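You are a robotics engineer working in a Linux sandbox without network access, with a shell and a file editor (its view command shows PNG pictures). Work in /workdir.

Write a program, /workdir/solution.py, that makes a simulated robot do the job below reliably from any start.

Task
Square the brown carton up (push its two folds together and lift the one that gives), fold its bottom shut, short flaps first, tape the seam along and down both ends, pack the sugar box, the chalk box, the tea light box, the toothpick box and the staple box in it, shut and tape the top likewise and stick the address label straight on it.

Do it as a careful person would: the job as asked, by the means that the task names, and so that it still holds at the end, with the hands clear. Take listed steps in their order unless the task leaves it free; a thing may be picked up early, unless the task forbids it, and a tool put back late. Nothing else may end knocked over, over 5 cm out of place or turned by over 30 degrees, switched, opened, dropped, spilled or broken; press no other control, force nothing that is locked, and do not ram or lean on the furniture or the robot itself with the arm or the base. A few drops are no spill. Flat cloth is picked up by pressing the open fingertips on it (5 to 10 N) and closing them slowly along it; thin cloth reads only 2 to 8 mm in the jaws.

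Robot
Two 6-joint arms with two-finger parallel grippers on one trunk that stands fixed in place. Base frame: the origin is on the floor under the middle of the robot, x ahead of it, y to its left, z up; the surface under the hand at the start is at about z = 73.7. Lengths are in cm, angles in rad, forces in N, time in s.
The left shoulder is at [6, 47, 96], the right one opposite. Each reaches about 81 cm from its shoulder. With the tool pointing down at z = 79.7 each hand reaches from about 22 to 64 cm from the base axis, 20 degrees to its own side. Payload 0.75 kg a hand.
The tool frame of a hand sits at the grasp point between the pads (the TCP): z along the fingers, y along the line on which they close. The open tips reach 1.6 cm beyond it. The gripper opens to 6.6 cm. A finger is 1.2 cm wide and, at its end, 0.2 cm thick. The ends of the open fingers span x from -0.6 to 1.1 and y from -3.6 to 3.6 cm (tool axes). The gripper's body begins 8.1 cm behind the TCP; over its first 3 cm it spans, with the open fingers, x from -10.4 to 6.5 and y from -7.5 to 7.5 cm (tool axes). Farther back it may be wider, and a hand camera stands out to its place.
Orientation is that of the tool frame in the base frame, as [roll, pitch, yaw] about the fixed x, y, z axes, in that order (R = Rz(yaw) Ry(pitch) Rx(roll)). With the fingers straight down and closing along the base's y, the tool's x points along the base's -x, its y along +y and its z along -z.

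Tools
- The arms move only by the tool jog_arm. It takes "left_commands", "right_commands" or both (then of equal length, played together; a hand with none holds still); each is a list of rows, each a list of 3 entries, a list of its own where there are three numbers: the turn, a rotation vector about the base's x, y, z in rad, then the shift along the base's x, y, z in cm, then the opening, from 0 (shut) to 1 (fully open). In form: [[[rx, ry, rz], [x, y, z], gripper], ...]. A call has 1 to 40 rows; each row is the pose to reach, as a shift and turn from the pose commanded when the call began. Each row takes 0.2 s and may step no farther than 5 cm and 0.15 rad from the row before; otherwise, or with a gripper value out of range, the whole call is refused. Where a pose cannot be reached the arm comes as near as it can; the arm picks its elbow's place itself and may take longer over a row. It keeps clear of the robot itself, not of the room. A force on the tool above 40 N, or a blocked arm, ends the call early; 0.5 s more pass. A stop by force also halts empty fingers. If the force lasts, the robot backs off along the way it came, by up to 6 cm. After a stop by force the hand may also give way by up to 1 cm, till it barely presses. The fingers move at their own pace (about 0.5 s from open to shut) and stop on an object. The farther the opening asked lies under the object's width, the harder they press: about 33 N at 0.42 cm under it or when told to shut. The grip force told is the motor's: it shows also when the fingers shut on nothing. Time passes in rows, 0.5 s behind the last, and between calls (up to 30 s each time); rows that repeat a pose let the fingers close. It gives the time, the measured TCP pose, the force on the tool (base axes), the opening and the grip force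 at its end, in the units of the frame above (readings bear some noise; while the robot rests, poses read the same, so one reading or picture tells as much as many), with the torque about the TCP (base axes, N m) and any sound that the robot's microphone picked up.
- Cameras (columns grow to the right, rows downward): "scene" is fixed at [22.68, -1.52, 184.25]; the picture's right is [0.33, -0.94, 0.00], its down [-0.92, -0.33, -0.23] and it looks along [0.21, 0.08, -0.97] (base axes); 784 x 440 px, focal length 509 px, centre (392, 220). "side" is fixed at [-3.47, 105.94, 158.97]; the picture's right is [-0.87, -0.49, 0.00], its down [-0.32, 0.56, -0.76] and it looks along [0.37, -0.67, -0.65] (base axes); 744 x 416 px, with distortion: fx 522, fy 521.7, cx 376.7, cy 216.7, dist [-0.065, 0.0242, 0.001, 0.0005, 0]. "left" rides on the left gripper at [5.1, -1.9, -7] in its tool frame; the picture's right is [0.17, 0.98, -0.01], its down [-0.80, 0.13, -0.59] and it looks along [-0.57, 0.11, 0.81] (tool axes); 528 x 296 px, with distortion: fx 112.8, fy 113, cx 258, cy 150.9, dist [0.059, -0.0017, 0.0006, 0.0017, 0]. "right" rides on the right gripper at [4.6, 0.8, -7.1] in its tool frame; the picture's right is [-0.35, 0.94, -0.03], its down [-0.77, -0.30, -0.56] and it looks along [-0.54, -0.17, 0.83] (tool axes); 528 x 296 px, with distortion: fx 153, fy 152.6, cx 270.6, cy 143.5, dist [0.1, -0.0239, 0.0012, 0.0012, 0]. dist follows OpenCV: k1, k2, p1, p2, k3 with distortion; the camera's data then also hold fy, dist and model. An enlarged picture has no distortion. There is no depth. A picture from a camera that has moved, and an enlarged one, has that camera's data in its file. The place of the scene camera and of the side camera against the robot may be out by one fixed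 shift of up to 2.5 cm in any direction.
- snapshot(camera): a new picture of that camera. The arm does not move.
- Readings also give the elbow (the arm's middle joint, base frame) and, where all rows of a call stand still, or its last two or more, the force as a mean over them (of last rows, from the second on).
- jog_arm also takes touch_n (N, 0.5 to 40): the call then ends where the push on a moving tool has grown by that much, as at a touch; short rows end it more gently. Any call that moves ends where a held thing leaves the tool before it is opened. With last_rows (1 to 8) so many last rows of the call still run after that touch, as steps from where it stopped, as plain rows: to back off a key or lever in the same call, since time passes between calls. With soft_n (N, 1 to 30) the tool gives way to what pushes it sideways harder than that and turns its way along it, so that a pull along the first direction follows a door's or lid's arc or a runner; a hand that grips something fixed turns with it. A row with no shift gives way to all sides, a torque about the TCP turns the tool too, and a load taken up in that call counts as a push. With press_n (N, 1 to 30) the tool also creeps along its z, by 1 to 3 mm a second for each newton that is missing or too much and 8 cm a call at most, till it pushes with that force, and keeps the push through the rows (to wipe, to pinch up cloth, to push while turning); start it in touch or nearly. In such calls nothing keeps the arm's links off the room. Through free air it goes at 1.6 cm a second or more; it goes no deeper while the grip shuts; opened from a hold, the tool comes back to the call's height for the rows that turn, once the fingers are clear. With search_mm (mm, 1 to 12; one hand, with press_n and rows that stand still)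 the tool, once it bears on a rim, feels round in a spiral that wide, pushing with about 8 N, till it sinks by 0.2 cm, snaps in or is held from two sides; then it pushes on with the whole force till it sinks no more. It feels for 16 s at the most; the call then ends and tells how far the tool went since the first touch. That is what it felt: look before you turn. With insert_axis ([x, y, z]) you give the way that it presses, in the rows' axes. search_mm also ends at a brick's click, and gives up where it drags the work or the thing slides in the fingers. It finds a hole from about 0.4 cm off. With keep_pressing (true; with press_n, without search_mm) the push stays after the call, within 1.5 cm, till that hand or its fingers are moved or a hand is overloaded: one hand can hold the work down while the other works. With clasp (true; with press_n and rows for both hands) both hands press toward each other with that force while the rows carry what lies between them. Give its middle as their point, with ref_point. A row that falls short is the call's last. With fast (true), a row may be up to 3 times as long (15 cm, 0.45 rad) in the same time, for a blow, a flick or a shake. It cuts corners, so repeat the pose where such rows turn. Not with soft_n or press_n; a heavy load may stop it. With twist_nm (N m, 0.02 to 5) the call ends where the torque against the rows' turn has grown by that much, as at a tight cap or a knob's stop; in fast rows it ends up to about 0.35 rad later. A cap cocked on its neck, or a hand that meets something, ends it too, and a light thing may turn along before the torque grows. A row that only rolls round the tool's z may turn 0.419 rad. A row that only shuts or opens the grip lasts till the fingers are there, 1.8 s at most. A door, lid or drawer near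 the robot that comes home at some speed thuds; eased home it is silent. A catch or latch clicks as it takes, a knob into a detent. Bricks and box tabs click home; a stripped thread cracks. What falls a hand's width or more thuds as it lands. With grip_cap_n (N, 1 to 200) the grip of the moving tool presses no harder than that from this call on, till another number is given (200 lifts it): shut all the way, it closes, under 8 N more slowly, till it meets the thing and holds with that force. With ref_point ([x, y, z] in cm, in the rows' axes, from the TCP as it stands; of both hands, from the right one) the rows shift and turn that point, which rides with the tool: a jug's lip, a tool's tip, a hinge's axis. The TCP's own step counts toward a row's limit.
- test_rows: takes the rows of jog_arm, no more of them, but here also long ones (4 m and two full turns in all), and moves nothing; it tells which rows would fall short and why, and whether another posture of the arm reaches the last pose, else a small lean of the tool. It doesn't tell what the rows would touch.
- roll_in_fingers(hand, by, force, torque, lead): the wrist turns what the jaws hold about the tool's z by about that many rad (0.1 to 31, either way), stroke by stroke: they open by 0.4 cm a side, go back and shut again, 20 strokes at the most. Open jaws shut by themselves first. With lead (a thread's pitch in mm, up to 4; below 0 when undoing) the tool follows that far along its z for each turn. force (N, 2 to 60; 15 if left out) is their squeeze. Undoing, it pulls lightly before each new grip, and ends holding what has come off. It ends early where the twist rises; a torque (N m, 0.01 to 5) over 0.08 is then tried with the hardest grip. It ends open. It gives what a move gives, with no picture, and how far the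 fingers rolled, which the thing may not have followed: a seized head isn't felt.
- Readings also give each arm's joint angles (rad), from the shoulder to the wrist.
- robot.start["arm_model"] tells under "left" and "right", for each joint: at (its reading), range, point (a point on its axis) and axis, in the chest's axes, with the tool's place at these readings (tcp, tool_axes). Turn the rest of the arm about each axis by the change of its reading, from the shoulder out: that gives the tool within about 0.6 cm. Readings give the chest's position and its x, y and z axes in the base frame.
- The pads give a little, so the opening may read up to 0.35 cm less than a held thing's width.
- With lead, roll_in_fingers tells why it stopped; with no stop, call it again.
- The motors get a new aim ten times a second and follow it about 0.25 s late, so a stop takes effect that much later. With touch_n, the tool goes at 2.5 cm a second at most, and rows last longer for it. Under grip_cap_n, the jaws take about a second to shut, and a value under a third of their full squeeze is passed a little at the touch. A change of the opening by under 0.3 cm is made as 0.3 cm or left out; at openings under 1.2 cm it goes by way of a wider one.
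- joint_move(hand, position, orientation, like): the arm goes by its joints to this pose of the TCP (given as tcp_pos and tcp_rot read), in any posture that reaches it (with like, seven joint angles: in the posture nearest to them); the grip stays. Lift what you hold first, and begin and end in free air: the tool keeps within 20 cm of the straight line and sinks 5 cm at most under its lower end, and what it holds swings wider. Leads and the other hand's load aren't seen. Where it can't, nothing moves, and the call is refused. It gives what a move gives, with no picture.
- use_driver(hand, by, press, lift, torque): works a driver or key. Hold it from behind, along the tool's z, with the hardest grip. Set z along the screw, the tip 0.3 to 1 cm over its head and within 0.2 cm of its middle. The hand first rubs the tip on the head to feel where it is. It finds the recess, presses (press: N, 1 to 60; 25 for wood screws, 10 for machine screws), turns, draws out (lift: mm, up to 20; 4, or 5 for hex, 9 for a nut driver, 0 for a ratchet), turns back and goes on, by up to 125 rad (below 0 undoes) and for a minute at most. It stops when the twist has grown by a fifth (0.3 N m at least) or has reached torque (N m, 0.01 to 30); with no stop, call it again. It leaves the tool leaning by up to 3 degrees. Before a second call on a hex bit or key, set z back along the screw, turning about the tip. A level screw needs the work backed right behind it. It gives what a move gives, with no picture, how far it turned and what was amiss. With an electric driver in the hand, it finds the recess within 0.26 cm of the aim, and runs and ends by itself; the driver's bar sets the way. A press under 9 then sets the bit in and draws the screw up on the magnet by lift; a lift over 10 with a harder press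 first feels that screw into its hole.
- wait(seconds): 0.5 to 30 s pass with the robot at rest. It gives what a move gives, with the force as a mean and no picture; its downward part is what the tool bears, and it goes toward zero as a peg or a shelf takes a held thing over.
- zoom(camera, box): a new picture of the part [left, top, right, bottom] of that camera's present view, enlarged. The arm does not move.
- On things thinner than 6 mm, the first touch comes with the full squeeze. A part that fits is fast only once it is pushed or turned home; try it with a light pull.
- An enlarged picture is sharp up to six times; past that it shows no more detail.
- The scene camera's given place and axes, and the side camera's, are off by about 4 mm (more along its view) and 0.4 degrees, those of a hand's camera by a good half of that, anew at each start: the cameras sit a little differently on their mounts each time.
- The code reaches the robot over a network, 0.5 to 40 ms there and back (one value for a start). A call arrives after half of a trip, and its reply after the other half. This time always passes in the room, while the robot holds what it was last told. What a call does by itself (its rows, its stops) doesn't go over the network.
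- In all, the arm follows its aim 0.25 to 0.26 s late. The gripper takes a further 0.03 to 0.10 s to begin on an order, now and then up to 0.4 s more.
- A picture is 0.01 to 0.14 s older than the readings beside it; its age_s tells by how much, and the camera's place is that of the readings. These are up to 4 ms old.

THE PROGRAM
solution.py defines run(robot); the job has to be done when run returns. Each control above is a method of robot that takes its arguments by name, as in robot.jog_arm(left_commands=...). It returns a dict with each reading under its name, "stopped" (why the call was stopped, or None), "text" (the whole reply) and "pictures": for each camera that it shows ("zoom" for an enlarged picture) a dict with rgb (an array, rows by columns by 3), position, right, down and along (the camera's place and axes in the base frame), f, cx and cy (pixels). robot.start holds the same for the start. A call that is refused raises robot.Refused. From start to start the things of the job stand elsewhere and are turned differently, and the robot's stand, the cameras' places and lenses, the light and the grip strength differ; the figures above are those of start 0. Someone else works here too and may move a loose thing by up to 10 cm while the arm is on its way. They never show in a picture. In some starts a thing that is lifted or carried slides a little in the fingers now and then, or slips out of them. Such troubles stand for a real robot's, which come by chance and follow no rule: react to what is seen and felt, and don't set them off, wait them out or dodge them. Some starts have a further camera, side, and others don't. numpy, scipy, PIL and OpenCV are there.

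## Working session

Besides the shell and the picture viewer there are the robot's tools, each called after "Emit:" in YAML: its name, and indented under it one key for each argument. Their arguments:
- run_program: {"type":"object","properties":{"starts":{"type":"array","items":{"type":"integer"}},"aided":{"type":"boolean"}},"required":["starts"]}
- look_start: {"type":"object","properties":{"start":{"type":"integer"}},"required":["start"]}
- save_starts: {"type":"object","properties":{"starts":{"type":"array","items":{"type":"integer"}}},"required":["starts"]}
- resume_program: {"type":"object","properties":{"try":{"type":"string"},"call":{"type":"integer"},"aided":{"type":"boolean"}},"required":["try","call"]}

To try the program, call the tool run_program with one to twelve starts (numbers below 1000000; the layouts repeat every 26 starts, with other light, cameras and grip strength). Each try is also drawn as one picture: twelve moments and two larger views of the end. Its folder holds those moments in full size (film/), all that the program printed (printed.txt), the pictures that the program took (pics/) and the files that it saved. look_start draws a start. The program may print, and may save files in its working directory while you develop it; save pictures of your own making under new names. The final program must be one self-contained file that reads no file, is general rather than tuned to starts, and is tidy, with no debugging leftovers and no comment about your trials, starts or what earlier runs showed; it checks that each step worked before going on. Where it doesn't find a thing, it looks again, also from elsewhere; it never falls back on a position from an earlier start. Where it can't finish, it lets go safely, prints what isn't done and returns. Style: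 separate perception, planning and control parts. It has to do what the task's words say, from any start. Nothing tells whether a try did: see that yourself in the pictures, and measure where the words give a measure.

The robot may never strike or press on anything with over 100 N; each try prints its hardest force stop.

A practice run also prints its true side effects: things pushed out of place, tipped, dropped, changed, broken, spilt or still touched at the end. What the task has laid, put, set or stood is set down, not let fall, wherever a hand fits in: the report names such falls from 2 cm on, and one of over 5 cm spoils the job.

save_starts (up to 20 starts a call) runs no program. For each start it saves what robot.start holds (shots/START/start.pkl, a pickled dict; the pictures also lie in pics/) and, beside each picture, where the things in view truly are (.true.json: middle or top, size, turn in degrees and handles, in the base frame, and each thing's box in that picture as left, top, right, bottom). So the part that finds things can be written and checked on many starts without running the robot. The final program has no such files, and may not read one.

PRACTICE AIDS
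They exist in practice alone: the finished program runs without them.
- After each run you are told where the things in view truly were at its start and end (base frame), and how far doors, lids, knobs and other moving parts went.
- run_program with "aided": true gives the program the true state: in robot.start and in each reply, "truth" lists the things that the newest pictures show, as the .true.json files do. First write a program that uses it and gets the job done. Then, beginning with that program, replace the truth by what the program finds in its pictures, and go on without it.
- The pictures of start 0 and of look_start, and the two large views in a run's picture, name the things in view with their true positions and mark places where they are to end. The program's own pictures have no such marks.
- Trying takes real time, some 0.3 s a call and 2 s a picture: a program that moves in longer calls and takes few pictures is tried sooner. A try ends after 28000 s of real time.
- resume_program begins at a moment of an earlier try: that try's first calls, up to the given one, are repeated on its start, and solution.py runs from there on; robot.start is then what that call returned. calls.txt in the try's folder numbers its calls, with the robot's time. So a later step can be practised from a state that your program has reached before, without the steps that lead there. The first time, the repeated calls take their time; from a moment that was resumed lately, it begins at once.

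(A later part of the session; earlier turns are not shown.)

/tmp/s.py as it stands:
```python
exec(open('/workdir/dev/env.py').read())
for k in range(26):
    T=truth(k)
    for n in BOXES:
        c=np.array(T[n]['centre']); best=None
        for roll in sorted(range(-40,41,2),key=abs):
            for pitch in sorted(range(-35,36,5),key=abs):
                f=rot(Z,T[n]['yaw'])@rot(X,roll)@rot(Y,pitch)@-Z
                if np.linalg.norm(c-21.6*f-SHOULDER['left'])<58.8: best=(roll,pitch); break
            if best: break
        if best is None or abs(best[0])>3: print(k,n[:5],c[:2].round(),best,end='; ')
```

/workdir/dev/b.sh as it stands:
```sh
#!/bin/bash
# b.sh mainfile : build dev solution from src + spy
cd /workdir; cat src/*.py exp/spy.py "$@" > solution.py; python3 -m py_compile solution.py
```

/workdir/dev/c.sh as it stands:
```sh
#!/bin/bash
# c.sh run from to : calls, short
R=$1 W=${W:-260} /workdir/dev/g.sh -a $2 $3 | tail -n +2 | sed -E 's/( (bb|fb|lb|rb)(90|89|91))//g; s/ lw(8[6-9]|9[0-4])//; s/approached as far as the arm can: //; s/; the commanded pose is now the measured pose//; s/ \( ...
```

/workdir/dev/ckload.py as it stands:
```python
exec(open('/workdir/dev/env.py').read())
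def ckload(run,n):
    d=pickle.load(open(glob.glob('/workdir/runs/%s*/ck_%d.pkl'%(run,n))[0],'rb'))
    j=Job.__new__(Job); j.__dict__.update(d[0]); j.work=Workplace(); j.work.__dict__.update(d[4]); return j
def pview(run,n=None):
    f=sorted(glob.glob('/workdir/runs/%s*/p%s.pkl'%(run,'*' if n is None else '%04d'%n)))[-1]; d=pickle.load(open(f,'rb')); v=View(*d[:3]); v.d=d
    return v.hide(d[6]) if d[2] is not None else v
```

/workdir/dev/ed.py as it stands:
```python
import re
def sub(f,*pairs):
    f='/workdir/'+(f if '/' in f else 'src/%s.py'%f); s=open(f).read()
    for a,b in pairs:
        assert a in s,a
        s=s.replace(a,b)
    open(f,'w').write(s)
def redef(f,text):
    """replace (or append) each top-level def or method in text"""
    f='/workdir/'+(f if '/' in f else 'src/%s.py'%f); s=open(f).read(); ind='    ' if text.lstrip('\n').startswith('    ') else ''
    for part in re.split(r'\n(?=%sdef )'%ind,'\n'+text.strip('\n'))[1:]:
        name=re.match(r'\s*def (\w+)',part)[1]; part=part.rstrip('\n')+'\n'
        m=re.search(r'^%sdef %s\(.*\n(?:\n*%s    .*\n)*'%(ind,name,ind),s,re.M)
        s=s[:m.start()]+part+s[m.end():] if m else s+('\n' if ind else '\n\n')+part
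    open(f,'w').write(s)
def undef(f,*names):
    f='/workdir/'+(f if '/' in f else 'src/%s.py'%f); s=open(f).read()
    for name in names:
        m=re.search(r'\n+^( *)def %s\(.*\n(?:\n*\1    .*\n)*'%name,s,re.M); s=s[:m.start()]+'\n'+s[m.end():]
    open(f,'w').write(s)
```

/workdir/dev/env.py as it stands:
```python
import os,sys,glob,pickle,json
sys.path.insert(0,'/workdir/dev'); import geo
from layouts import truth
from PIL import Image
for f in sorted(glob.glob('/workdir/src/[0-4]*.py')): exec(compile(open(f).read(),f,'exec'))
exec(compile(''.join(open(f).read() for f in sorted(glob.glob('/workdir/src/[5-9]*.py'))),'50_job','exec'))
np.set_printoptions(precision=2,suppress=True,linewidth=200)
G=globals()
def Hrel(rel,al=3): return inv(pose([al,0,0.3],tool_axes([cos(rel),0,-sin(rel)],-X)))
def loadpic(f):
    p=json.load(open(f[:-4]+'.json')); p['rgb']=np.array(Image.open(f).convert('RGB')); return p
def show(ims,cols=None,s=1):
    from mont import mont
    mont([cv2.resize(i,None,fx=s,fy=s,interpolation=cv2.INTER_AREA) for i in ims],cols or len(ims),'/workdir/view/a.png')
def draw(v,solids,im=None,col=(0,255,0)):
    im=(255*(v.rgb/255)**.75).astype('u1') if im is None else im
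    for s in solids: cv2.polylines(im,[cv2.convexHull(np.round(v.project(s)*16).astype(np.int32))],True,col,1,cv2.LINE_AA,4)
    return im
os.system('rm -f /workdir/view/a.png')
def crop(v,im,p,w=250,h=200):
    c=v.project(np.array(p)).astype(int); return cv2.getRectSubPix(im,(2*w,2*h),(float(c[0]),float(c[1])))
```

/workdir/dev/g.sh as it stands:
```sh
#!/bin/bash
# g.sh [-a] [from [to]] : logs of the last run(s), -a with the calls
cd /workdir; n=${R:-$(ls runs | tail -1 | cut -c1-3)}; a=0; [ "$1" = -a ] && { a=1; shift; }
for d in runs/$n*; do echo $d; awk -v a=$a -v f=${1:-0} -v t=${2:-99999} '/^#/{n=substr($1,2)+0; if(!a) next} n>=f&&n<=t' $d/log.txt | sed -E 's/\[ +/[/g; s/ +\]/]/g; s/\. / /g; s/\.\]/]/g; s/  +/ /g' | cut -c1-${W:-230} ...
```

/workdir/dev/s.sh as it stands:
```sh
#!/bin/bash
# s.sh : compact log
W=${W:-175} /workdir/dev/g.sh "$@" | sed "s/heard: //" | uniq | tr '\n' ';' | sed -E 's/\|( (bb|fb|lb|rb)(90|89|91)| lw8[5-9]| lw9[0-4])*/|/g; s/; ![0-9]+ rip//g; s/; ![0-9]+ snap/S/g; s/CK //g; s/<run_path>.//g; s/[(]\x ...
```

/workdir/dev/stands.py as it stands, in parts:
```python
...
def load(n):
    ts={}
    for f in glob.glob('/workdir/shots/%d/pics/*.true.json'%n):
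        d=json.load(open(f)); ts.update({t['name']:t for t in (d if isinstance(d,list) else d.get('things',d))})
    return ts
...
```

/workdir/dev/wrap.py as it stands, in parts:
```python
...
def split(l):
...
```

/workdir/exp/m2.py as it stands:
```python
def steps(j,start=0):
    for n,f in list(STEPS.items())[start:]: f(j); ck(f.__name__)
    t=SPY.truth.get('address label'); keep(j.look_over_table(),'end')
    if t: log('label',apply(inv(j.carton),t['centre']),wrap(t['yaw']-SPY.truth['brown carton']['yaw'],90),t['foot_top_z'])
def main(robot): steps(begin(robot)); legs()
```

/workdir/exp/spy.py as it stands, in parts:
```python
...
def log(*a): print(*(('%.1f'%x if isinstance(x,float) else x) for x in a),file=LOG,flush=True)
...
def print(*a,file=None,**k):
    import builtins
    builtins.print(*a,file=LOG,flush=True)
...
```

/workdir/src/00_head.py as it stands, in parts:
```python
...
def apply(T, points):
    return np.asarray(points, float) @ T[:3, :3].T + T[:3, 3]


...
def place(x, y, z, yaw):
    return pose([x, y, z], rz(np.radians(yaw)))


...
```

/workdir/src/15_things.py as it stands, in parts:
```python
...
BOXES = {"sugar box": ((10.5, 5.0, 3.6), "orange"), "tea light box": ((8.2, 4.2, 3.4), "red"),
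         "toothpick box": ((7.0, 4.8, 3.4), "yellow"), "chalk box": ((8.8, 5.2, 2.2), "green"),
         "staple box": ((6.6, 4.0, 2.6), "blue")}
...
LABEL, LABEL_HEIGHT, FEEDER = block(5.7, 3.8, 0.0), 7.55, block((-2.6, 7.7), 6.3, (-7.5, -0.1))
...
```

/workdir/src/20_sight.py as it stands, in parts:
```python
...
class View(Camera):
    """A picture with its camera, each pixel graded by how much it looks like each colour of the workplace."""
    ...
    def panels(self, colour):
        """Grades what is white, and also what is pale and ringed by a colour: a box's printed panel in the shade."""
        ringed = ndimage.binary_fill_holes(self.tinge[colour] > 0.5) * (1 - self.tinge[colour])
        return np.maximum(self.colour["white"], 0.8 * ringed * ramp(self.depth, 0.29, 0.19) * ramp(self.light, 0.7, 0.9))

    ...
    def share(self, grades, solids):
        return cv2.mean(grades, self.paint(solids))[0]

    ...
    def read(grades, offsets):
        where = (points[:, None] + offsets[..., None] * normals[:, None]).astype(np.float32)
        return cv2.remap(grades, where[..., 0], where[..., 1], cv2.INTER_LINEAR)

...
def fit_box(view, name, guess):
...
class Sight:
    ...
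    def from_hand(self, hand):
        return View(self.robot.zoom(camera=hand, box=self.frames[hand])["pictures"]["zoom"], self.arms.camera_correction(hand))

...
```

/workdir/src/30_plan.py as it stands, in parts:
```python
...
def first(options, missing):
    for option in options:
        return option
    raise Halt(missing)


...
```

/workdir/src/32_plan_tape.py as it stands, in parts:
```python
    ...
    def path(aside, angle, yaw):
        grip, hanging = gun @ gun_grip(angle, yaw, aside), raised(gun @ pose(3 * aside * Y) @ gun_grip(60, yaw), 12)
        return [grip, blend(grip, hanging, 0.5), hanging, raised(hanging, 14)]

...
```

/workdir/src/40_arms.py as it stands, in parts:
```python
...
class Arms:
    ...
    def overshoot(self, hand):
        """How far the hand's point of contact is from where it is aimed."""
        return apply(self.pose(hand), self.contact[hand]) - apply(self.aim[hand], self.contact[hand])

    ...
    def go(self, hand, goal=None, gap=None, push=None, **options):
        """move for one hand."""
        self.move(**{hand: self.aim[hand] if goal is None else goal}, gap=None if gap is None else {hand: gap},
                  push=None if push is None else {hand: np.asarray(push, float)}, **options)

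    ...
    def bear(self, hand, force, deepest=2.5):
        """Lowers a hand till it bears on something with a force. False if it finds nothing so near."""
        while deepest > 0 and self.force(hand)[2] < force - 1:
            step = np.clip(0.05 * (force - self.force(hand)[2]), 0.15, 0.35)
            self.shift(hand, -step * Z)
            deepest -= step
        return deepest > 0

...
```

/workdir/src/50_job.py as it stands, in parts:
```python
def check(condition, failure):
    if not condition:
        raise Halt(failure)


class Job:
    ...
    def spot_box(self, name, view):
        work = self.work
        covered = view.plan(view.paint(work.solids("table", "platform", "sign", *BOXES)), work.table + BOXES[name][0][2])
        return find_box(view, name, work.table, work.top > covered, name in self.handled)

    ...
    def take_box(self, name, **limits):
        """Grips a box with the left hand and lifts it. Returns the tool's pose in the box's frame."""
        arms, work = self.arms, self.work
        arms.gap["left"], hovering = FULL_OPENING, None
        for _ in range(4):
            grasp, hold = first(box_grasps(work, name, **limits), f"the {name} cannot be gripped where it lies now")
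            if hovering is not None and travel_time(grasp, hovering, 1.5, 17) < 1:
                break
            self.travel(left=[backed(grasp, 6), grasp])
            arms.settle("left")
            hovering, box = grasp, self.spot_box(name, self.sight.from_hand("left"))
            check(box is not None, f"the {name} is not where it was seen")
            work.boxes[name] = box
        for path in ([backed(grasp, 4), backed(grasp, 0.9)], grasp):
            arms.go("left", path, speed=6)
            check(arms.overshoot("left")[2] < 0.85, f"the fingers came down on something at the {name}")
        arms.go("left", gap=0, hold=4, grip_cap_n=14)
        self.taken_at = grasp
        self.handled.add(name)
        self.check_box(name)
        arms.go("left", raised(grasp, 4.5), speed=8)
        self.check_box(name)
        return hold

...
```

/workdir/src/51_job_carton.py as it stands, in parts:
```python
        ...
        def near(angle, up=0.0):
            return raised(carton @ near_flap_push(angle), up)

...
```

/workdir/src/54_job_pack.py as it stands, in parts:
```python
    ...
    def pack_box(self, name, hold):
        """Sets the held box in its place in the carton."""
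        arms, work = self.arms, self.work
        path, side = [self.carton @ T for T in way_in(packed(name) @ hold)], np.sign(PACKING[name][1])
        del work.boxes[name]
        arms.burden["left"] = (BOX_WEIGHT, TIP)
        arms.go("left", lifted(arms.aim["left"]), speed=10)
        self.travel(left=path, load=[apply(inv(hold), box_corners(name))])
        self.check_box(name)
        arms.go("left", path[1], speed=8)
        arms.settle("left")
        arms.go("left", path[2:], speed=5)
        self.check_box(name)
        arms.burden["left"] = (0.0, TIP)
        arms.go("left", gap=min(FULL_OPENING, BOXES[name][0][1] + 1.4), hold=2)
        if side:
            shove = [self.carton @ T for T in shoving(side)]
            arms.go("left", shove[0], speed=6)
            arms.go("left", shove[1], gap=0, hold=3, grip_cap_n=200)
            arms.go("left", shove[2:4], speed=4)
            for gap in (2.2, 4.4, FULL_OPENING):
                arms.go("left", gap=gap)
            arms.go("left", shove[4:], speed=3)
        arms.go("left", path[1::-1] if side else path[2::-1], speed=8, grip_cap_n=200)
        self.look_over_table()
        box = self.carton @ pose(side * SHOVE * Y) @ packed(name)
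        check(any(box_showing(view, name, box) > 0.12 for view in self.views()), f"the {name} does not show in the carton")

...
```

```bash
cd /workdir && python3 - <<'P'
exec(open('dev/ed.py').read())
sub('20_sight',('''        ringed = ndimage.binary_fill_holes(self.tinge[colour] > 0.5) * (1 - self.tinge[colour])
''','''        frame = self.tinge[colour] > 0.5
        mirrored = np.vstack([frame[::-1], frame])  # closes a ring that the picture's upper edge cuts
        ringed = ndimage.binary_fill_holes(mirrored)[len(frame):] * (1 - self.tinge[colour])
'''))
sub('50_job',('''            hovering, box = grasp, self.spot_box(name, self.sight.from_hand("left"))
            check(box is not None, f"the {name} is not where it was seen")
            work.boxes[name] = box
''','''            hovering, view = grasp, self.sight.from_hand("left")
            sightings = (self.spot_box(name, view), fit_box(view, name, work.boxes[name]))
            work.boxes[name] = first((box for box in sightings if box is not None), f"the {name} is not where it was seen")
'''))
P
dev/c.sh 140_start1000 446 458 | cut -c1-150; cat > dev/handbox.py <<'P'
# evaluates the hand camera's box sightings on saved pictures
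exec(open('/workdir/dev/ckload.py').read())
_s=search; M=[]
def search(*a): r=_s(*a); M.append(r[0]); return r
E=[]
for d in sorted(sum((glob.glob('/workdir/runs/%s_*'%r) for r in sys.argv[1:]),[])):
    run=d.split('/')[-1]; cks=sorted(int(f.split('_')[-1][:-4]) for f in glob.glob(d+'/ck_*.pkl'))
    if not cks: continue
    j=ckload(run,cks[0]); j.work.carton=[]; j.work.gun=None
    for f in sorted(glob.glob(d+'/p0*.pkl')):
        n=int(f[-8:-4])
        if n<cks[0] or os.path.getsize(f)>7e5: continue
        D=pickle.load(open(f,'rb'))
        if D[2] is not None: continue
        tip=apply(D[7]['left'],[0,0,6]); near=[k for k in BOXES if k in D[3] and np.linalg.norm(D[3][k]['centre']-tip)<3.5]
        if not near: continue
        v=View(*D[:3]); t=D[3][near[0]]; M.clear(); b=j.spot_box(near[0],v); g=place(*tip[:2],t['centre'][2]+.3,t['yaw']+3); c=fit_box(v,near[0],g)
        E.append((M[0],run,n,near[0],None if b is None else round(np.linalg.norm(b[:2,3]-t['centre'][:2]),1),None if c is None or b is None else round(np.linalg.norm(c[:2,3]-b[:2,3]),1)))
print(len(E)); print(*['%.2f %s %s %s %s %s'%e for e in sorted(E)[:10]],sep='\n'); print([e[1:] for e in E if e[5] is None or e[5]>.8 or e[4]>2.2])
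P
python3 dev/handbox.py 139 140
```

```text
#446 l [49.6 38 75] e [.2 0 -.1] F [1 0 2] o 6.6 | C[44.2 4.3 80] -41 90
#447 l [49.5 38 74.8] e [.1 0 -.3] F [1 -1 2] o 3.9 | C[44.2 4.3 80] -41 90
#448 l [49.5 38.1 79.3] e [.1 0 -.3] F [-1 1 -5] o 3.9 | C[44.2 4.3 80] -41 90
#449 l [49.7 38.1 97.3] e [.2 .1 -.3] F [0 0 -4] o 3.9 | C[44.2 4.3 80] -41 90
#450 l [37.2 -1.3 97.5] e [-.2 -.2 .5] F [-5 8 -5] o 3.9 | bt-57 C[44.2 4.3 80] -41 90
#451 l [38.3 -1.8 86.1] e [0 0 .2] F [-7 10 -2] o 3.9 | bt-57 C[44.2 4.3 80] -41 90
#452 l [38.8 -1.5 83] e [.1 -.3 1] F [2 -2 1] o 3.9 | bt-57 C[44.2 4.3 80] -41 90
#453 l [38.8 -1.5 82.8] e [.1 -.2 .9] F [1 -2 1] o 5.4 | bt-57 C[44.2 4.3 80] -41 90
#454 l [37.6 -.9 96.8] e [.2 .2 -.1] F [6 -10 0] o 5.4 | bt-57 C[44.2 4.3 80] -41 90
#455 l [10 75.8 106] e [0 -.2 0] F [0 5 2] o 5.4 | C[44.2 4.3 80] -41 90
CK fill 459 t=968
90
0.70 140_start1007 66 staple box 0.8 0.2
0.70 140_start1006 609 staple box 0.5 0.1
0.72 140_start1006 590 staple box 0.5 0.1
0.72 140_start1006 535 staple box 0.5 0.1
0.72 140_start1006 443 sugar box 0.5 0.1
0.72 140_start1006 554 staple box 0.5 0.1
0.73 140_start1006 573 staple box 0.5 0.1
0.75 139_start92 372 toothpick box 1.0 0.2
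0.75 140_start1002 533 staple box 0.6 0.1
0.77 140_start1002 67 staple box 0.8 0.5
[]
```

```bash
cd /workdir && python3 - <<'P'
exec(open('dev/ed.py').read())
sub('54_job_pack',('''        arms.go("left", path[2:], speed=5)
''','''        arms.go("left", path[2:], speed=5)
        arms.bear("left", 6, 0.7 + max(0, arms.overshoot("left")[2]))
'''))
P
sed -n 61,140p exp/spy.py | cut -c1-160 | grep -E "^(def|_)" ; cat >> exp/spy.py <<'P'
_tc,_bs,_al,_fl=tape_contrast,box_showing,align,fit_label
def tape_contrast(*a):
    r=_tc(*a)
    if r<0.11: log('LOW tape %.2f #%d'%(r,SPY.n))
    return r
def box_showing(v,n,b):
    r=_bs(v,n,b)
    if r<0.25: log('LOW show %s %.2f #%d'%(n,r,SPY.n))
    return r
def align(s,spread,*a):
    r=_al(s,spread,*a); lim=58*len(s) if len(s)>1 else 70 if spread[0]==3 else 28
    if r[1]<lim: log('LOW agreed %d/%d #%d'%(r[1],lim,SPY.n))
    return r
def fit_label(v,g):
    r=_fl(v,g); s=0 if r is None else v.share(v.colour['white'],[apply(r,LABEL)])
    if s<0.55: log('LOW label %.2f #%d'%(s,SPY.n))
    return r
P
cat dev/g.sh; cat > dev/t.sh <<'P'
#!/bin/bash
/workdir/dev/s.sh "$@" | sed -E 's/ held#[^;]*;//g; s/ fit#[^;]*err[^;]*;//g; s/ fit#[0-9]+ \[[^;]*;//g; s/w 3[4-6]\.[0-9];//g; s/;[-r_R]{3,12}S?(, rip)?//g; s/(calibrate|square_up|shut_bottom|tape_bottom|fill|shut_top|tape_top|stick_label|tidy_up) ([0-9]+)/\2/g'
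P
chmod +x dev/t.sh; dev/b.sh exp/m2.py && echo built
```

```text
def ck(name):
def begin(robot,at=None):
def run(robot):
def handpic(h,name,box=None):
def true_gun():
def holdtext(H): return '%s rel%.0f tw%.0f ca%.0f'%(H[:3,3],np.degrees(np.arctan2(-H[2,2],H[0,2])),np.degrees(H[0,1]),np.degrees(H[2,1]))
def gunlog():
_fh=fit_held_gun
def fit_held_gun(view,tool,hold):
def lab(name,size=30):
_pf=Job.push_folds
def _pf2(s,st,steps):
def print(*a,file=None,**k):
_st,_ro=Job.stick,Job.roll
def _ro2(s,*a,**k):
def _st2(s,*a):
_sc=Job.see_carton
def _sc2(s,f):
def legs():
#!/bin/bash
# g.sh [-a] [from [to]] : logs of the last run(s), -a with the calls
cd /workdir; n=${R:-$(ls runs | tail -1 | cut -c1-3)}; a=0; [ "$1" = -a ] && { a=1; shift; }
for d in runs/$n*; do echo $d; awk -v a=$a -v f=${1:-0} -v t=${2:-99999} '/^#/{n=substr($1,2)+0; if(!a) next} n>=f&&n<=t' $d/log.txt | sed -E 's/\[ +/[/g; s/ +\]/]/g; s/\. / /g; s/\.\]/]/g; s/  +/ /g' | cut -c1-${W:-230}; done
built
```

Emit:
run_program:
  starts: [1009,1010,1011,1012,1013,1014,1015,1016,1017,1018]
  aided: true

```text
start 1009: the program ran to its end; ended at 1640 s after 766 calls; force stops 0; side effects: none; picture: runs/141_start1009/film.png
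truly, at the start (base frame, cm): brown carton middle [49.1, -12.5, 73.3], turned -111.0 degrees; sugar box middle [49.1, 11.1, 74.9], turned 82.0 degrees; brown carton inside top [45.0, -10.9, 80.9], turned -111.0 degrees; chalk box middle [58.6, 3.4, 74.2], turned -129.0 degrees; tea light box middle [44.2, 25.7, 74.8], turned 10.0 degrees; toothpick box middle [32.6, -6.5, 74.8], turned 31.0 degrees; staple box middle [53.4, 20.5, 74.4], turned -2.0 degrees; address label middle [36.5, -62.9, 80.6], turned -123.0 degrees; brown carton back bottom flap middle [35.4, -23.3, 74.2], turned to 0.0 degrees (shut 90.0, open 0.0); brown carton front bottom flap middle [40.8, -9.3, 73.3], turned to 0.0 degrees (shut 90.0, open 0.0); brown carton left bottom flap middle [42.3, -6.6, 73.9], turned to 0.0 degrees (shut 90.0, open 0.0); brown carton back wall middle [43.7, -26.5, 74.2], turned to 178.0 degrees (shut 90.0, open 0.0); brown carton left wall middle [50.2, -9.7, 73.9], turned to 2.0 degrees (shut 90.0, open 0.0); brown carton back top flap middle [51.9, -29.7, 74.2], turned to 0.0 degrees (shut 90.0, open 0.0); brown carton front top flap middle [57.4, -15.7, 73.3], turned to 0.0 degrees (shut 90.0, open 0.0); brown carton left top flap middle [58.1, -12.8, 73.9], turned to 0.0 degrees (shut 90.0, open 0.0)
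truly, at the end (base frame, cm): brown carton middle [46.0, 10.1, 78.3], turned -38.0 degrees; sugar box middle [40.7, 3.4, 75.2], turned 53.0 degrees; brown carton inside top [41.3, 4.1, 73.9], turned -38.0 degrees; chalk box middle [41.2, 3.9, 78.1], turned -126.0 degrees; tea light box middle [46.8, -0.3, 75.5], turned -124.0 degrees; toothpick box middle [34.3, 8.2, 75.5], turned 52.0 degrees; staple box middle [42.5, 5.6, 80.5], turned -125.0 degrees; address label middle [39.9, 1.3, 83.6], turned 52.0 degrees; label feeder middle [38.7, -64.3, 76.8], turned -123.0 degrees
truly, parts that move: brown carton back bottom flap turns from 90 (shut) to 0 (open) degrees: 0 at the start, -0.8 to 90.3 on the way, 90 at the end; brown carton front bottom flap turns from 90 (shut) to 0 (open) degrees: 0 at the start, 0 to 90.3 on the way, 90 at the end; brown carton left bottom flap turns from 90 (shut) to 0 (open) degrees: 0 at the start, -14.2 to 126.9 on the way, 89.7 at the end; brown carton back wall turns from 90 (shut) to 0 (open) degrees: 178 at the start, 45 to 178 on the way, 89.9 at the end; brown carton left wall turns from 90 (shut) to 0 (open) degrees: 2 at the start, 2 to 135 on the way, 90.1 at the end; brown carton back top flap turns from 90 (shut) to 0 (open) degrees: 0 at the start, -100.9 to 90.3 on the way, 90.3 at the end; brown carton front top flap turns from 90 (shut) to 0 (open) degrees: 0 at the start, -4.6 to 90.3 on the way, 90.2 at the end; brown carton left top flap turns from 90 (shut) to 0 (open) degrees: 0 at the start, -12.6 to 128.5 on the way, 90 at the end

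start 1010: the program ran to its end; ended at 1498 s after 738 calls; force stops 0; side effects: none; picture: runs/141_start1010/film.png
truly, at the start (base frame, cm): brown carton middle [37.1, 4.3, 75.0], turned -76.0 degrees; sugar box middle [42.3, 31.5, 76.6], turned -23.0 degrees; brown carton inside top [32.8, 3.2, 82.7], turned -76.0 degrees; chalk box middle [64.1, 15.5, 75.9], turned -27.0 degrees; tea light box middle [61.7, 30.0, 76.5], turned 170.0 degrees; toothpick box middle [49.1, 45.1, 76.5], turned 127.0 degrees; staple box middle [28.4, 32.4, 76.1], turned 71.0 degrees; address label middle [35.9, -42.1, 82.3], turned -86.0 degrees; brown carton left top flap middle [44.6, 9.4, 75.7], turned to 0.0 degrees (shut 90.0, open 0.0); brown carton left wall middle [36.3, 7.3, 75.7], turned to 2.0 degrees (shut 90.0, open 0.0); brown carton front top flap middle [45.7, 6.5, 75.0], turned to 0.0 degrees (shut 90.0, open 0.0); brown carton back bottom flap middle [32.2, -12.4, 75.9], turned to 0.1 degrees (shut 90.0, open 0.0); brown carton front bottom flap middle [28.5, 2.1, 75.0], turned to 0.0 degrees (shut 90.0, open 0.0); brown carton left bottom flap middle [28.1, 5.1, 75.7], turned to 0.0 degrees (shut 90.0, open 0.0); brown carton right bottom flap middle [33.3, -15.2, 75.2], turned to -0.0 degrees (shut 90.0, open 0.0); brown carton back wall middle [40.8, -10.2, 75.9], turned to 178.0 degrees (shut 90.0, open 0.0)
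truly, at the end (base frame, cm): brown carton middle [45.3, 11.0, 80.0], turned -37.0 degrees; sugar box middle [40.3, 5.2, 77.0], turned -127.0 degrees; brown carton inside top [40.6, 4.9, 75.6], turned -37.0 degrees; chalk box middle [39.9, 4.6, 79.9], turned -126.0 degrees; tea light box middle [45.4, 0.3, 77.2], turned 51.0 degrees; toothpick box middle [32.9, 8.7, 77.2], turned 50.0 degrees; staple box middle [41.5, 6.6, 82.3], turned 52.0 degrees; address label middle [38.6, 2.8, 85.3], turned 53.0 degrees
truly, parts that move: brown carton left top flap turns from 90 (shut) to 0 (open) degrees: 0 at the start, -12.9 to 126.2 on the way, 90 at the end; brown carton left wall turns from 90 (shut) to 0 (open) degrees: 2 at the start, 2 to 135 on the way, 92.3 at the end; brown carton front top flap turns from 90 (shut) to 0 (open) degrees: 0 at the start, -5.5 to 90.3 on the way, 90.2 at the end; brown carton back bottom flap turns from 90 (shut) to 0 (open) degrees: 0.1 at the start, 0.1 to 90.3 on the way, 90 at the end; brown carton front bottom flap turns from 90 (shut) to 0 (open) degrees: 0 at the start, 0 to 90.3 on the way, 90 at the end; brown carton left bottom flap turns from 90 (shut) to 0 (open) degrees: 0 at the start, -13.8 to 128.1 on the way, 89.7 at the end; brown carton right bottom flap turns from 90 (shut) to 0 (open) degrees: -0 at the start, -13.6 to 129 on the way, 89.7 at the end; brown carton back wall turns from 90 (shut) to 0 (open) degrees: 178 at the start, 45 to 178 on the way, 87.8 at the end

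start 1011: the program ran to its end; ended at 1592 s after 765 calls; force stops 0; side effects: none; picture: runs/141_start1011/film.png
truly, at the start (base frame, cm): brown carton middle [34.3, 5.3, 73.3], turned -69.0 degrees; sugar box middle [45.8, 32.7, 74.9], turned 20.0 degrees; brown carton inside top [30.1, 3.7, 81.0], turned -69.0 degrees; chalk box middle [49.3, 47.3, 74.2], turned 96.0 degrees; tea light box middle [30.0, 31.5, 74.8], turned 124.0 degrees; toothpick box middle [28.4, 41.7, 74.8], turned -155.0 degrees; staple box middle [33.8, 22.1, 74.4], turned 49.0 degrees; address label middle [54.8, -43.1, 80.6], turned -41.0 degrees; brown carton left bottom flap middle [25.3, 5.1, 73.9], turned to 0.0 degrees (shut 90.0, open 0.0); brown carton front bottom flap middle [26.0, 2.1, 73.3], turned to 0.0 degrees (shut 90.0, open 0.0); brown carton left wall middle [33.2, 8.1, 73.9], turned to 2.0 degrees (shut 90.0, open 0.0); brown carton back bottom flap middle [31.2, -11.9, 74.2], turned to 0.0 degrees (shut 90.0, open 0.0); brown carton back wall middle [39.6, -8.7, 74.2], turned to 178.0 degrees (shut 90.0, open 0.0); brown carton left top flap middle [41.2, 11.1, 73.9], turned to 0.0 degrees (shut 90.0, open 0.0); brown carton front top flap middle [42.6, 8.4, 73.3], turned to 0.0 degrees (shut 90.0, open 0.0); brown carton back top flap middle [47.9, -5.6, 74.2], turned to 0.0 degrees (shut 90.0, open 0.0)
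truly, at the end (base frame, cm): brown carton middle [45.4, 9.7, 78.3], turned -36.0 degrees; sugar box middle [40.4, 3.4, 75.3], turned -125.0 degrees; brown carton inside top [40.8, 3.5, 73.9], turned -36.0 degrees; chalk box middle [40.5, 3.2, 78.2], turned 54.0 degrees; tea light box middle [45.5, -1.1, 75.5], turned 55.0 degrees; toothpick box middle [33.6, 7.5, 75.5], turned 53.0 degrees; staple box middle [41.0, 4.4, 80.6], turned 54.0 degrees; address label middle [39.0, 1.1, 83.6], turned 55.0 degrees
truly, parts that move: brown carton left bottom flap turns from 90 (shut) to 0 (open) degrees: 0 at the start, -13.1 to 126.5 on the way, 89.7 at the end; brown carton front bottom flap turns from 90 (shut) to 0 (open) degrees: 0 at the start, 0 to 90.3 on the way, 90 at the end; brown carton left wall turns from 90 (shut) to 0 (open) degrees: 2 at the start, 2 to 135 on the way, 90.3 at the end; brown carton back bottom flap turns from 90 (shut) to 0 (open) degrees: 0 at the start, -1.3 to 90.3 on the way, 90 at the end; brown carton back wall turns from 90 (shut) to 0 (open) degrees: 178 at the start, 45 to 178 on the way, 89.7 at the end; brown carton left top flap turns from 90 (shut) to 0 (open) degrees: 0 at the start, -12.6 to 126.2 on the way, 90 at the end; brown carton front top flap turns from 90 (shut) to 0 (open) degrees: 0 at the start, -5 to 90.3 on the way, 90.2 at the end; brown carton back top flap turns from 90 (shut) to 0 (open) degrees: 0 at the start, -98.4 to 90.3 on the way, 90.3 at the end

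start 1012: the program ran to its end; ended at 1412 s after 663 calls; force stops 2, the hardest at 47 N; side effects: none; picture: runs/141_start1012/film.png
truly, at the start (base frame, cm): brown carton middle [43.5, 6.8, 74.2], turned -85.0 degrees; sugar box middle [49.6, 48.1, 75.9], turned 167.0 degrees; brown carton inside top [39.1, 6.4, 81.9], turned -85.0 degrees; chalk box middle [64.7, 32.5, 75.2], turned -83.0 degrees; tea light box middle [49.2, 26.4, 75.8], turned -92.0 degrees; toothpick box middle [61.9, 15.2, 75.8], turned -70.0 degrees; staple box middle [39.0, 33.7, 75.4], turned -55.0 degrees; address label middle [41.2, -45.7, 81.6], turned -127.0 degrees; brown carton back bottom flap middle [36.0, -8.9, 75.2], turned to 0.0 degrees (shut 90.0, open 0.0); brown carton back wall middle [44.8, -8.2, 75.2], turned to 178.0 degrees (shut 90.0, open 0.0); brown carton front bottom flap middle [34.7, 6.0, 74.2], turned to 0.0 degrees (shut 90.0, open 0.0); brown carton left bottom flap middle [34.8, 9.0, 74.9], turned to 0.0 degrees (shut 90.0, open 0.0); brown carton back top flap middle [53.7, -7.4, 75.2], turned to 0.0 degrees (shut 90.0, open 0.0); brown carton left wall middle [43.3, 9.8, 74.9], turned to 2.0 degrees (shut 90.0, open 0.0); red tape gun middle [48.2, -27.3, 77.0], turned -26.0 degrees; brown carton front top flap middle [52.4, 7.5, 74.2], turned to 0.0 degrees (shut 90.0, open 0.0)
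truly, at the end (base frame, cm): brown carton middle [44.7, 12.1, 79.3], turned -35.0 degrees; sugar box middle [39.3, 5.1, 76.2], turned 55.0 degrees; brown carton inside top [40.3, 5.8, 74.9], turned -35.0 degrees; chalk box middle [40.0, 5.6, 79.1], turned 55.0 degrees; tea light box middle [44.6, 0.5, 76.5], turned -131.0 degrees; toothpick box middle [32.9, 9.9, 76.5], turned -127.0 degrees; staple box middle [41.3, 7.4, 81.5], turned -123.0 degrees; address label middle [41.2, -45.7, 81.6], turned -127.0 degrees; label feeder middle [43.3, -47.3, 77.8], turned -127.0 degrees; red tape gun middle [44.3, -29.7, 77.0], turned -26.0 degrees
truly, parts that move: brown carton back bottom flap turns from 90 (shut) to 0 (open) degrees: 0 at the start, -0.2 to 90.3 on the way, 90 at the end; brown carton back wall turns from 90 (shut) to 0 (open) degrees: 178 at the start, 45 to 178 on the way, 87.8 at the end; brown carton front bottom flap turns from 90 (shut) to 0 (open) degrees: 0 at the start, 0 to 90.3 on the way, 90 at the end; brown carton left bottom flap turns from 90 (shut) to 0 (open) degrees: 0 at the start, -14 to 129 on the way, 89.7 at the end; brown carton back top flap turns from 90 (shut) to 0 (open) degrees: 0 at the start, -95.6 to 90.2 on the way, 90.1 at the end; brown carton left wall turns from 90 (shut) to 0 (open) degrees: 2 at the start, 2 to 135 on the way, 92.2 at the end; brown carton front top flap turns from 90 (shut) to 0 (open) degrees: 0 at the start, -4.8 to 90.3 on the way, 90.3 at the end; brown carton left top flap turns from 90 (shut) to 0 (open) degrees: 0 at the start, -13.3 to 126.5 on the way, 90 at the end

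start 1013: the program ran to its end; ended at 1552 s after 815 calls; force stops 0; side effects: none; picture: runs/141_start1013/film.png
truly, at the start (base frame, cm): brown carton middle [38.2, 11.3, 74.4], turned -86.0 degrees; sugar box middle [29.0, 32.9, 76.0], turned 89.0 degrees; brown carton inside top [33.7, 11.0, 82.1], turned -86.0 degrees; chalk box middle [41.4, 45.3, 75.3], turned -132.0 degrees; tea light box middle [42.6, 28.1, 75.9], turned -57.0 degrees; toothpick box middle [51.9, 40.7, 75.9], turned 73.0 degrees; staple box middle [55.2, 30.1, 75.5], turned -160.0 degrees; address label middle [55.3, -39.2, 81.7], turned -81.0 degrees; brown carton back bottom flap middle [30.2, -4.2, 75.3], turned to 0.0 degrees (shut 90.0, open 0.0); brown carton back wall middle [39.1, -3.7, 75.3], turned to 178.0 degrees (shut 90.0, open 0.0); brown carton front bottom flap middle [29.3, 10.7, 74.4], turned to 0.0 degrees (shut 90.0, open 0.0); brown carton left bottom flap middle [29.5, 13.8, 75.0], turned to 0.0 degrees (shut 90.0, open 0.0); brown carton back top flap middle [48.0, -3.1, 75.3], turned to 0.0 degrees (shut 90.0, open 0.0); brown carton left wall middle [38.0, 14.3, 75.0], turned to 2.0 degrees (shut 90.0, open 0.0); red tape gun middle [41.7, -22.8, 77.1], turned 7.0 degrees; brown carton front top flap middle [47.0, 11.8, 74.4], turned to 0.0 degrees (shut 90.0, open 0.0)
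truly, at the end (base frame, cm): brown carton middle [46.0, 10.5, 79.4], turned -36.0 degrees; sugar box middle [41.0, 4.3, 76.4], turned 55.0 degrees; brown carton inside top [41.5, 4.3, 75.0], turned -36.0 degrees; chalk box middle [41.1, 4.2, 79.3], turned 55.0 degrees; tea light box middle [46.2, -0.2, 76.6], turned -126.0 degrees; toothpick box middle [34.5, 8.9, 76.6], turned -128.0 degrees; staple box middle [42.1, 6.0, 81.7], turned 55.0 degrees; address label middle [39.6, 1.9, 84.7], turned 55.0 degrees
truly, parts that move: brown carton back bottom flap turns from 90 (shut) to 0 (open) degrees: 0 at the start, -2.1 to 90.3 on the way, 90 at the end; brown carton back wall turns from 90 (shut) to 0 (open) degrees: 178 at the start, 45 to 178 on the way, 87.8 at the end; brown carton front bottom flap turns from 90 (shut) to 0 (open) degrees: 0 at the start, 0 to 90.3 on the way, 90 at the end; brown carton left bottom flap turns from 90 (shut) to 0 (open) degrees: 0 at the start, -15.2 to 128.5 on the way, 89.7 at the end; brown carton back top flap turns from 90 (shut) to 0 (open) degrees: 0 at the start, -100.1 to 90.3 on the way, 90.3 at the end; brown carton left wall turns from 90 (shut) to 0 (open) degrees: 2 at the start, 2 to 135 on the way, 92.2 at the end; brown carton front top flap turns from 90 (shut) to 0 (open) degrees: 0 at the start, -4.9 to 90.3 on the way, 90.2 at the end; brown carton left top flap turns from 90 (shut) to 0 (open) degrees: 0 at the start, -13.2 to 124.3 on the way, 90 at the end

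start 1014: the program ran to its end; ended at 1526 s after 819 calls; force stops 0; side effects: none; picture: runs/141_start1014/film.png
truly, at the start (base frame, cm): brown carton middle [38.5, 12.1, 73.2], turned -75.0 degrees; sugar box middle [33.9, 26.1, 74.9], turned 23.0 degrees; brown carton inside top [34.2, 10.9, 80.9], turned -75.0 degrees; chalk box middle [33.9, 38.5, 74.2], turned -164.0 degrees; tea light box middle [56.4, 30.6, 74.8], turned -141.0 degrees; toothpick box middle [51.7, 38.8, 74.8], turned 162.0 degrees; staple box middle [33.5, 50.5, 74.4], turned -70.0 degrees; address label middle [51.0, -40.3, 80.6], turned -72.0 degrees; brown carton back bottom flap middle [33.8, -4.7, 74.1], turned to 0.0 degrees (shut 90.0, open 0.0); brown carton front bottom flap middle [29.9, 9.8, 73.2], turned to 0.0 degrees (shut 90.0, open 0.0); brown carton left bottom flap middle [29.5, 12.8, 73.9], turned to 0.0 degrees (shut 90.0, open 0.0); brown carton back wall middle [42.3, -2.4, 74.1], turned to 178.0 degrees (shut 90.0, open 0.0); brown carton left wall middle [37.7, 15.0, 73.9], turned to 2.0 degrees (shut 90.0, open 0.0); brown carton back top flap middle [50.9, -0.1, 74.1], turned to 0.0 degrees (shut 90.0, open 0.0); brown carton front top flap middle [47.1, 14.3, 73.2], turned to 0.0 degrees (shut 90.0, open 0.0); brown carton left top flap middle [45.9, 17.2, 73.9], turned to 0.0 degrees (shut 90.0, open 0.0)
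truly, at the end (base frame, cm): brown carton middle [45.5, 11.1, 78.3], turned -36.0 degrees; sugar box middle [40.4, 4.1, 75.2], turned -124.0 degrees; brown carton inside top [41.0, 4.9, 73.8], turned -36.0 degrees; chalk box middle [40.7, 4.5, 78.1], turned 54.0 degrees; tea light box middle [46.6, 0.0, 75.5], turned 55.0 degrees; toothpick box middle [34.4, 7.8, 75.5], turned 59.0 degrees; staple box middle [41.9, 5.9, 80.5], turned -125.0 degrees; address label middle [39.3, 2.3, 83.5], turned 55.0 degrees
truly, parts that move: brown carton back bottom flap turns from 90 (shut) to 0 (open) degrees: 0 at the start, -0.1 to 90.3 on the way, 90 at the end; brown carton front bottom flap turns from 90 (shut) to 0 (open) degrees: 0 at the start, 0 to 90.3 on the way, 90 at the end; brown carton left bottom flap turns from 90 (shut) to 0 (open) degrees: 0 at the start, -14.1 to 125.2 on the way, 89.7 at the end; brown carton back wall turns from 90 (shut) to 0 (open) degrees: 178 at the start, 45 to 178 on the way, 90 at the end; brown carton left wall turns from 90 (shut) to 0 (open) degrees: 2 at the start, 2 to 135 on the way, 90 at the end; brown carton back top flap turns from 90 (shut) to 0 (open) degrees: 0 at the start, -98.8 to 90.3 on the way, 90.3 at the end; brown carton front top flap turns from 90 (shut) to 0 (open) degrees: 0 at the start, -7.1 to 90.3 on the way, 90.2 at the end; brown carton left top flap turns from 90 (shut) to 0 (open) degrees: 0 at the start, -12.6 to 123.7 on the way, 90 at the end

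start 1015: the program ran to its end; ended at 1542 s after 733 calls; force stops 0; side effects: none; picture: runs/141_start1015/film.png
truly, at the start (base frame, cm): brown carton middle [46.8, 10.4, 73.5], turned -98.0 degrees; sugar box middle [55.5, 43.5, 75.1], turned -50.0 degrees; brown carton inside top [42.4, 11.1, 81.2], turned -98.0 degrees; chalk box middle [62.6, 29.9, 74.4], turned 158.0 degrees; tea light box middle [36.9, 35.6, 75.0], turned -44.0 degrees; toothpick box middle [51.3, 34.5, 75.0], turned -165.0 degrees; staple box middle [38.4, 46.2, 74.6], turned -72.0 degrees; address label middle [38.6, -38.9, 80.8], turned -98.0 degrees; brown carton back bottom flap middle [35.8, -3.1, 74.4], turned to 0.0 degrees (shut 90.0, open 0.0); brown carton back wall middle [44.6, -4.4, 74.4], turned to 178.0 degrees (shut 90.0, open 0.0); brown carton front bottom flap middle [38.0, 11.7, 73.5], turned to 0.0 degrees (shut 90.0, open 0.0); brown carton left bottom flap middle [38.8, 14.6, 74.2], turned to 0.0 degrees (shut 90.0, open 0.0); brown carton left wall middle [47.2, 13.4, 74.2], turned to 2.0 degrees (shut 90.0, open 0.0); brown carton back top flap middle [53.4, -5.7, 74.4], turned to 0.0 degrees (shut 90.0, open 0.0); red tape gun middle [41.8, -24.3, 76.2], turned -14.0 degrees; brown carton front top flap middle [55.6, 9.1, 73.5], turned to 0.0 degrees (shut 90.0, open 0.0)
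truly, at the end (base frame, cm): brown carton middle [46.1, 9.9, 78.6], turned -37.0 degrees; sugar box middle [40.4, 3.1, 75.5], turned -128.0 degrees; brown carton inside top [41.5, 3.8, 74.1], turned -37.0 degrees; chalk box middle [40.9, 3.2, 78.4], turned 52.0 degrees; tea light box middle [46.3, -0.8, 75.7], turned -127.0 degrees; toothpick box middle [34.2, 7.7, 75.8], turned 53.0 degrees; staple box middle [42.4, 5.3, 80.8], turned -126.0 degrees; address label middle [39.7, 1.2, 83.8], turned 54.0 degrees
truly, parts that move: brown carton back bottom flap turns from 90 (shut) to 0 (open) degrees: 0 at the start, -0.6 to 90.3 on the way, 90 at the end; brown carton back wall turns from 90 (shut) to 0 (open) degrees: 178 at the start, 45 to 178 on the way, 89 at the end; brown carton front bottom flap turns from 90 (shut) to 0 (open) degrees: 0 at the start, 0 to 90.3 on the way, 90 at the end; brown carton left bottom flap turns from 90 (shut) to 0 (open) degrees: 0 at the start, -14.5 to 129.6 on the way, 89.7 at the end; brown carton left wall turns from 90 (shut) to 0 (open) degrees: 2 at the start, 2 to 135 on the way, 91 at the end; brown carton back top flap turns from 90 (shut) to 0 (open) degrees: 0 at the start, -94.6 to 90.3 on the way, 90.3 at the end; brown carton front top flap turns from 90 (shut) to 0 (open) degrees: 0 at the start, -4.9 to 90.3 on the way, 90.2 at the end; brown carton left top flap turns from 90 (shut) to 0 (open) degrees: 0 at the start, -13.9 to 126.4 on the way, 90 at the end

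start 1016: the program ran to its end; ended at 1538 s after 776 calls; force stops 0; side effects: none; picture: runs/141_start1016/film.png
truly, at the start (base frame, cm): brown carton middle [44.3, 7.9, 75.1], turned -78.0 degrees; sugar box middle [57.4, 22.7, 76.7], turned -29.0 degrees; brown carton inside top [40.0, 6.9, 82.7], turned -78.0 degrees; chalk box middle [67.9, 23.0, 76.0], turned 72.0 degrees; tea light box middle [55.3, 46.7, 76.6], turned 65.0 degrees; toothpick box middle [37.2, 26.1, 76.6], turned -104.0 degrees; staple box middle [46.7, 38.3, 76.2], turned -4.0 degrees; address label middle [43.2, -46.7, 82.4], turned -93.0 degrees; brown carton back bottom flap middle [38.8, -8.6, 76.0], turned to 0.0 degrees (shut 90.0, open 0.0); brown carton front bottom flap middle [35.6, 6.0, 75.1], turned to 0.0 degrees (shut 90.0, open 0.0); brown carton left bottom flap middle [35.4, 9.0, 75.7], turned to 0.0 degrees (shut 90.0, open 0.0); brown carton back wall middle [47.5, -6.8, 76.0], turned to 178.0 degrees (shut 90.0, open 0.0); brown carton left wall middle [43.7, 10.8, 75.7], turned to 2.0 degrees (shut 90.0, open 0.0); brown carton back top flap middle [56.2, -4.9, 76.0], turned to 0.0 degrees (shut 90.0, open 0.0); brown carton front top flap middle [53.0, 9.7, 75.1], turned to 0.0 degrees (shut 90.0, open 0.0); red tape gun middle [40.2, -26.6, 77.8], turned 31.0 degrees
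truly, at the end (base frame, cm): brown carton middle [44.7, 9.8, 80.1], turned -34.0 degrees; sugar box middle [39.6, 3.0, 77.0], turned -124.0 degrees; brown carton inside top [40.4, 3.4, 75.7], turned -34.0 degrees; chalk box middle [39.8, 3.2, 79.9], turned 56.0 degrees; tea light box middle [45.2, -0.7, 77.3], turned -125.0 degrees; toothpick box middle [33.3, 7.6, 77.3], turned -125.0 degrees; staple box middle [41.2, 5.2, 82.3], turned -125.0 degrees; address label middle [38.5, 1.3, 85.4], turned 56.0 degrees
truly, parts that move: brown carton back bottom flap turns from 90 (shut) to 0 (open) degrees: 0 at the start, -1.5 to 90.3 on the way, 90 at the end; brown carton front bottom flap turns from 90 (shut) to 0 (open) degrees: 0 at the start, -0.2 to 90.3 on the way, 90 at the end; brown carton left bottom flap turns from 90 (shut) to 0 (open) degrees: 0 at the start, -14.3 to 128.9 on the way, 89.7 at the end; brown carton back wall turns from 90 (shut) to 0 (open) degrees: 178 at the start, 45 to 178 on the way, 87.8 at the end; brown carton left wall turns from 90 (shut) to 0 (open) degrees: 2 at the start, 2 to 135 on the way, 92.2 at the end; brown carton back top flap turns from 90 (shut) to 0 (open) degrees: 0 at the start, -97.9 to 90.3 on the way, 90.3 at the end; brown carton front top flap turns from 90 (shut) to 0 (open) degrees: 0 at the start, -5 to 90.3 on the way, 90.2 at the end; brown carton left top flap turns from 90 (shut) to 0 (open) degrees: 0 at the start, -13.1 to 128.4 on the way, 90 at the end

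start 1017: the program ran to its end; ended at 1550 s after 710 calls; force stops 0; side effects: none; picture: runs/141_start1017/film.png
truly, at the start (base frame, cm): brown carton middle [39.0, 9.3, 74.7], turned -56.0 degrees; sugar box middle [34.4, 45.6, 76.4], turned -15.0 degrees; brown carton inside top [35.3, 6.8, 82.4], turned -56.0 degrees; chalk box middle [34.4, 27.1, 75.7], turned -79.0 degrees; tea light box middle [50.8, 36.8, 76.3], turned -113.0 degrees; toothpick box middle [47.9, 48.5, 76.3], turned -28.0 degrees; staple box middle [62.4, 36.9, 75.9], turned -117.0 degrees; address label middle [58.9, -36.9, 82.1], turned -78.0 degrees; brown carton left bottom flap middle [30.3, 7.1, 75.4], turned to 0.0 degrees (shut 90.0, open 0.0); brown carton front bottom flap middle [31.6, 4.4, 74.7], turned to 0.0 degrees (shut 90.0, open 0.0); brown carton left wall middle [37.3, 11.8, 75.4], turned to 2.0 degrees (shut 90.0, open 0.0); brown carton back bottom flap middle [40.0, -8.1, 75.7], turned to 0.0 degrees (shut 90.0, open 0.0); brown carton back wall middle [47.4, -3.1, 75.7], turned to 178.0 degrees (shut 90.0, open 0.0); brown carton left top flap middle [44.3, 16.6, 75.4], turned to 0.0 degrees (shut 90.0, open 0.0); brown carton front top flap middle [46.3, 14.3, 74.7], turned to 0.0 degrees (shut 90.0, open 0.0); brown carton back top flap middle [54.7, 1.9, 75.7], turned to 0.0 degrees (shut 90.0, open 0.0)
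truly, at the end (base frame, cm): brown carton middle [45.8, 11.2, 79.8], turned -38.0 degrees; sugar box middle [40.2, 4.7, 76.7], turned -128.0 degrees; brown carton inside top [41.1, 5.1, 75.3], turned -38.0 degrees; chalk box middle [40.4, 4.8, 79.6], turned -127.0 degrees; tea light box middle [45.6, 0.6, 77.0], turned 53.0 degrees; toothpick box middle [34.3, 10.1, 77.0], turned -130.0 degrees; staple box middle [41.8, 6.8, 82.0], turned 53.0 degrees; address label middle [38.9, 2.7, 85.1], turned 53.0 degrees
truly, parts that move: brown carton left bottom flap turns from 90 (shut) to 0 (open) degrees: 0 at the start, -12.5 to 128.2 on the way, 89.7 at the end; brown carton front bottom flap turns from 90 (shut) to 0 (open) degrees: 0 at the start, -0.3 to 90.2 on the way, 90 at the end; brown carton left wall turns from 90 (shut) to 0 (open) degrees: 2 at the start, 2 to 135 on the way, 92.1 at the end; brown carton back bottom flap turns from 90 (shut) to 0 (open) degrees: 0 at the start, -1.5 to 90.3 on the way, 90 at the end; brown carton back wall turns from 90 (shut) to 0 (open) degrees: 178 at the start, 45 to 178 on the way, 87.9 at the end; brown carton left top flap turns from 90 (shut) to 0 (open) degrees: 0 at the start, -12.1 to 126.5 on the way, 89.9 at the end; brown carton front top flap turns from 90 (shut) to 0 (open) degrees: 0 at the start, -4.7 to 90.3 on the way, 90.2 at the end; brown carton back top flap turns from 90 (shut) to 0 (open) degrees: 0 at the start, -100.2 to 90.3 on the way, 90.3 at the end

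start 1018: the program ran to its end; ended at 1559 s after 774 calls; force stops 0; side effects: none; picture: runs/141_start1018/film.png
truly, at the start (base frame, cm): brown carton middle [43.5, 4.4, 74.4], turned -100.0 degrees; sugar box middle [64.3, 37.9, 76.0], turned -1.0 degrees; brown carton inside top [39.1, 5.2, 82.0], turned -100.0 degrees; chalk box middle [62.9, 22.5, 75.3], turned -129.0 degrees; tea light box middle [39.7, 29.6, 75.9], turned 106.0 degrees; toothpick box middle [40.5, 40.8, 75.9], turned -96.0 degrees; staple box middle [51.6, 25.9, 75.5], turned -62.0 degrees; address label middle [29.9, -43.3, 81.7], turned -126.0 degrees; brown carton back bottom flap middle [32.2, -8.9, 75.3], turned to 0.0 degrees (shut 90.0, open 0.0); brown carton front bottom flap middle [34.7, 5.9, 74.4], turned to 0.0 degrees (shut 90.0, open 0.0); brown carton back wall middle [41.0, -10.3, 75.3], turned to 178.0 degrees (shut 90.0, open 0.0); brown carton left bottom flap middle [35.6, 8.8, 75.0], turned to 0.0 degrees (shut 90.0, open 0.0); brown carton left wall middle [44.0, 7.4, 75.0], turned to 2.0 degrees (shut 90.0, open 0.0); brown carton back top flap middle [49.8, -11.8, 75.3], turned to 0.0 degrees (shut 90.0, open 0.0); brown carton front top flap middle [52.3, 3.0, 74.4], turned to 0.0 degrees (shut 90.0, open 0.0); brown carton left top flap middle [52.4, 6.0, 75.0], turned to 0.0 degrees (shut 90.0, open 0.0)
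truly, at the end (base frame, cm): brown carton middle [45.8, 10.4, 79.4], turned -37.0 degrees; sugar box middle [40.5, 3.6, 76.3], turned -126.0 degrees; brown carton inside top [41.2, 4.3, 75.0], turned -37.0 degrees; chalk box middle [40.8, 3.8, 79.2], turned 55.0 degrees; tea light box middle [46.2, -0.2, 76.6], turned 55.0 degrees; toothpick box middle [34.1, 8.3, 76.6], turned -126.0 degrees; staple box middle [42.2, 5.5, 81.6], turned -125.0 degrees; address label middle [39.6, 1.8, 84.7], turned 54.0 degrees
truly, parts that move: brown carton back bottom flap turns from 90 (shut) to 0 (open) degrees: 0 at the start, -1.5 to 90.3 on the way, 90 at the end; brown carton front bottom flap turns from 90 (shut) to 0 (open) degrees: 0 at the start, 0 to 90.3 on the way, 90 at the end; brown carton back wall turns from 90 (shut) to 0 (open) degrees: 178 at the start, 45 to 178 on the way, 90.1 at the end; brown carton left bottom flap turns from 90 (shut) to 0 (open) degrees: 0 at the start, -14.6 to 130.2 on the way, 89.7 at the end; brown carton left wall turns from 90 (shut) to 0 (open) degrees: 2 at the start, 2 to 135 on the way, 89.9 at the end; brown carton back top flap turns from 90 (shut) to 0 (open) degrees: 0 at the start, -96.2 to 90.3 on the way, 90.3 at the end; brown carton front top flap turns from 90 (shut) to 0 (open) degrees: 0 at the start, -5 to 90.3 on the way, 90.2 at the end; brown carton left top flap turns from 90 (shut) to 0 (open) degrees: 0 at the start, -13 to 125.8 on the way, 90 at the end
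```

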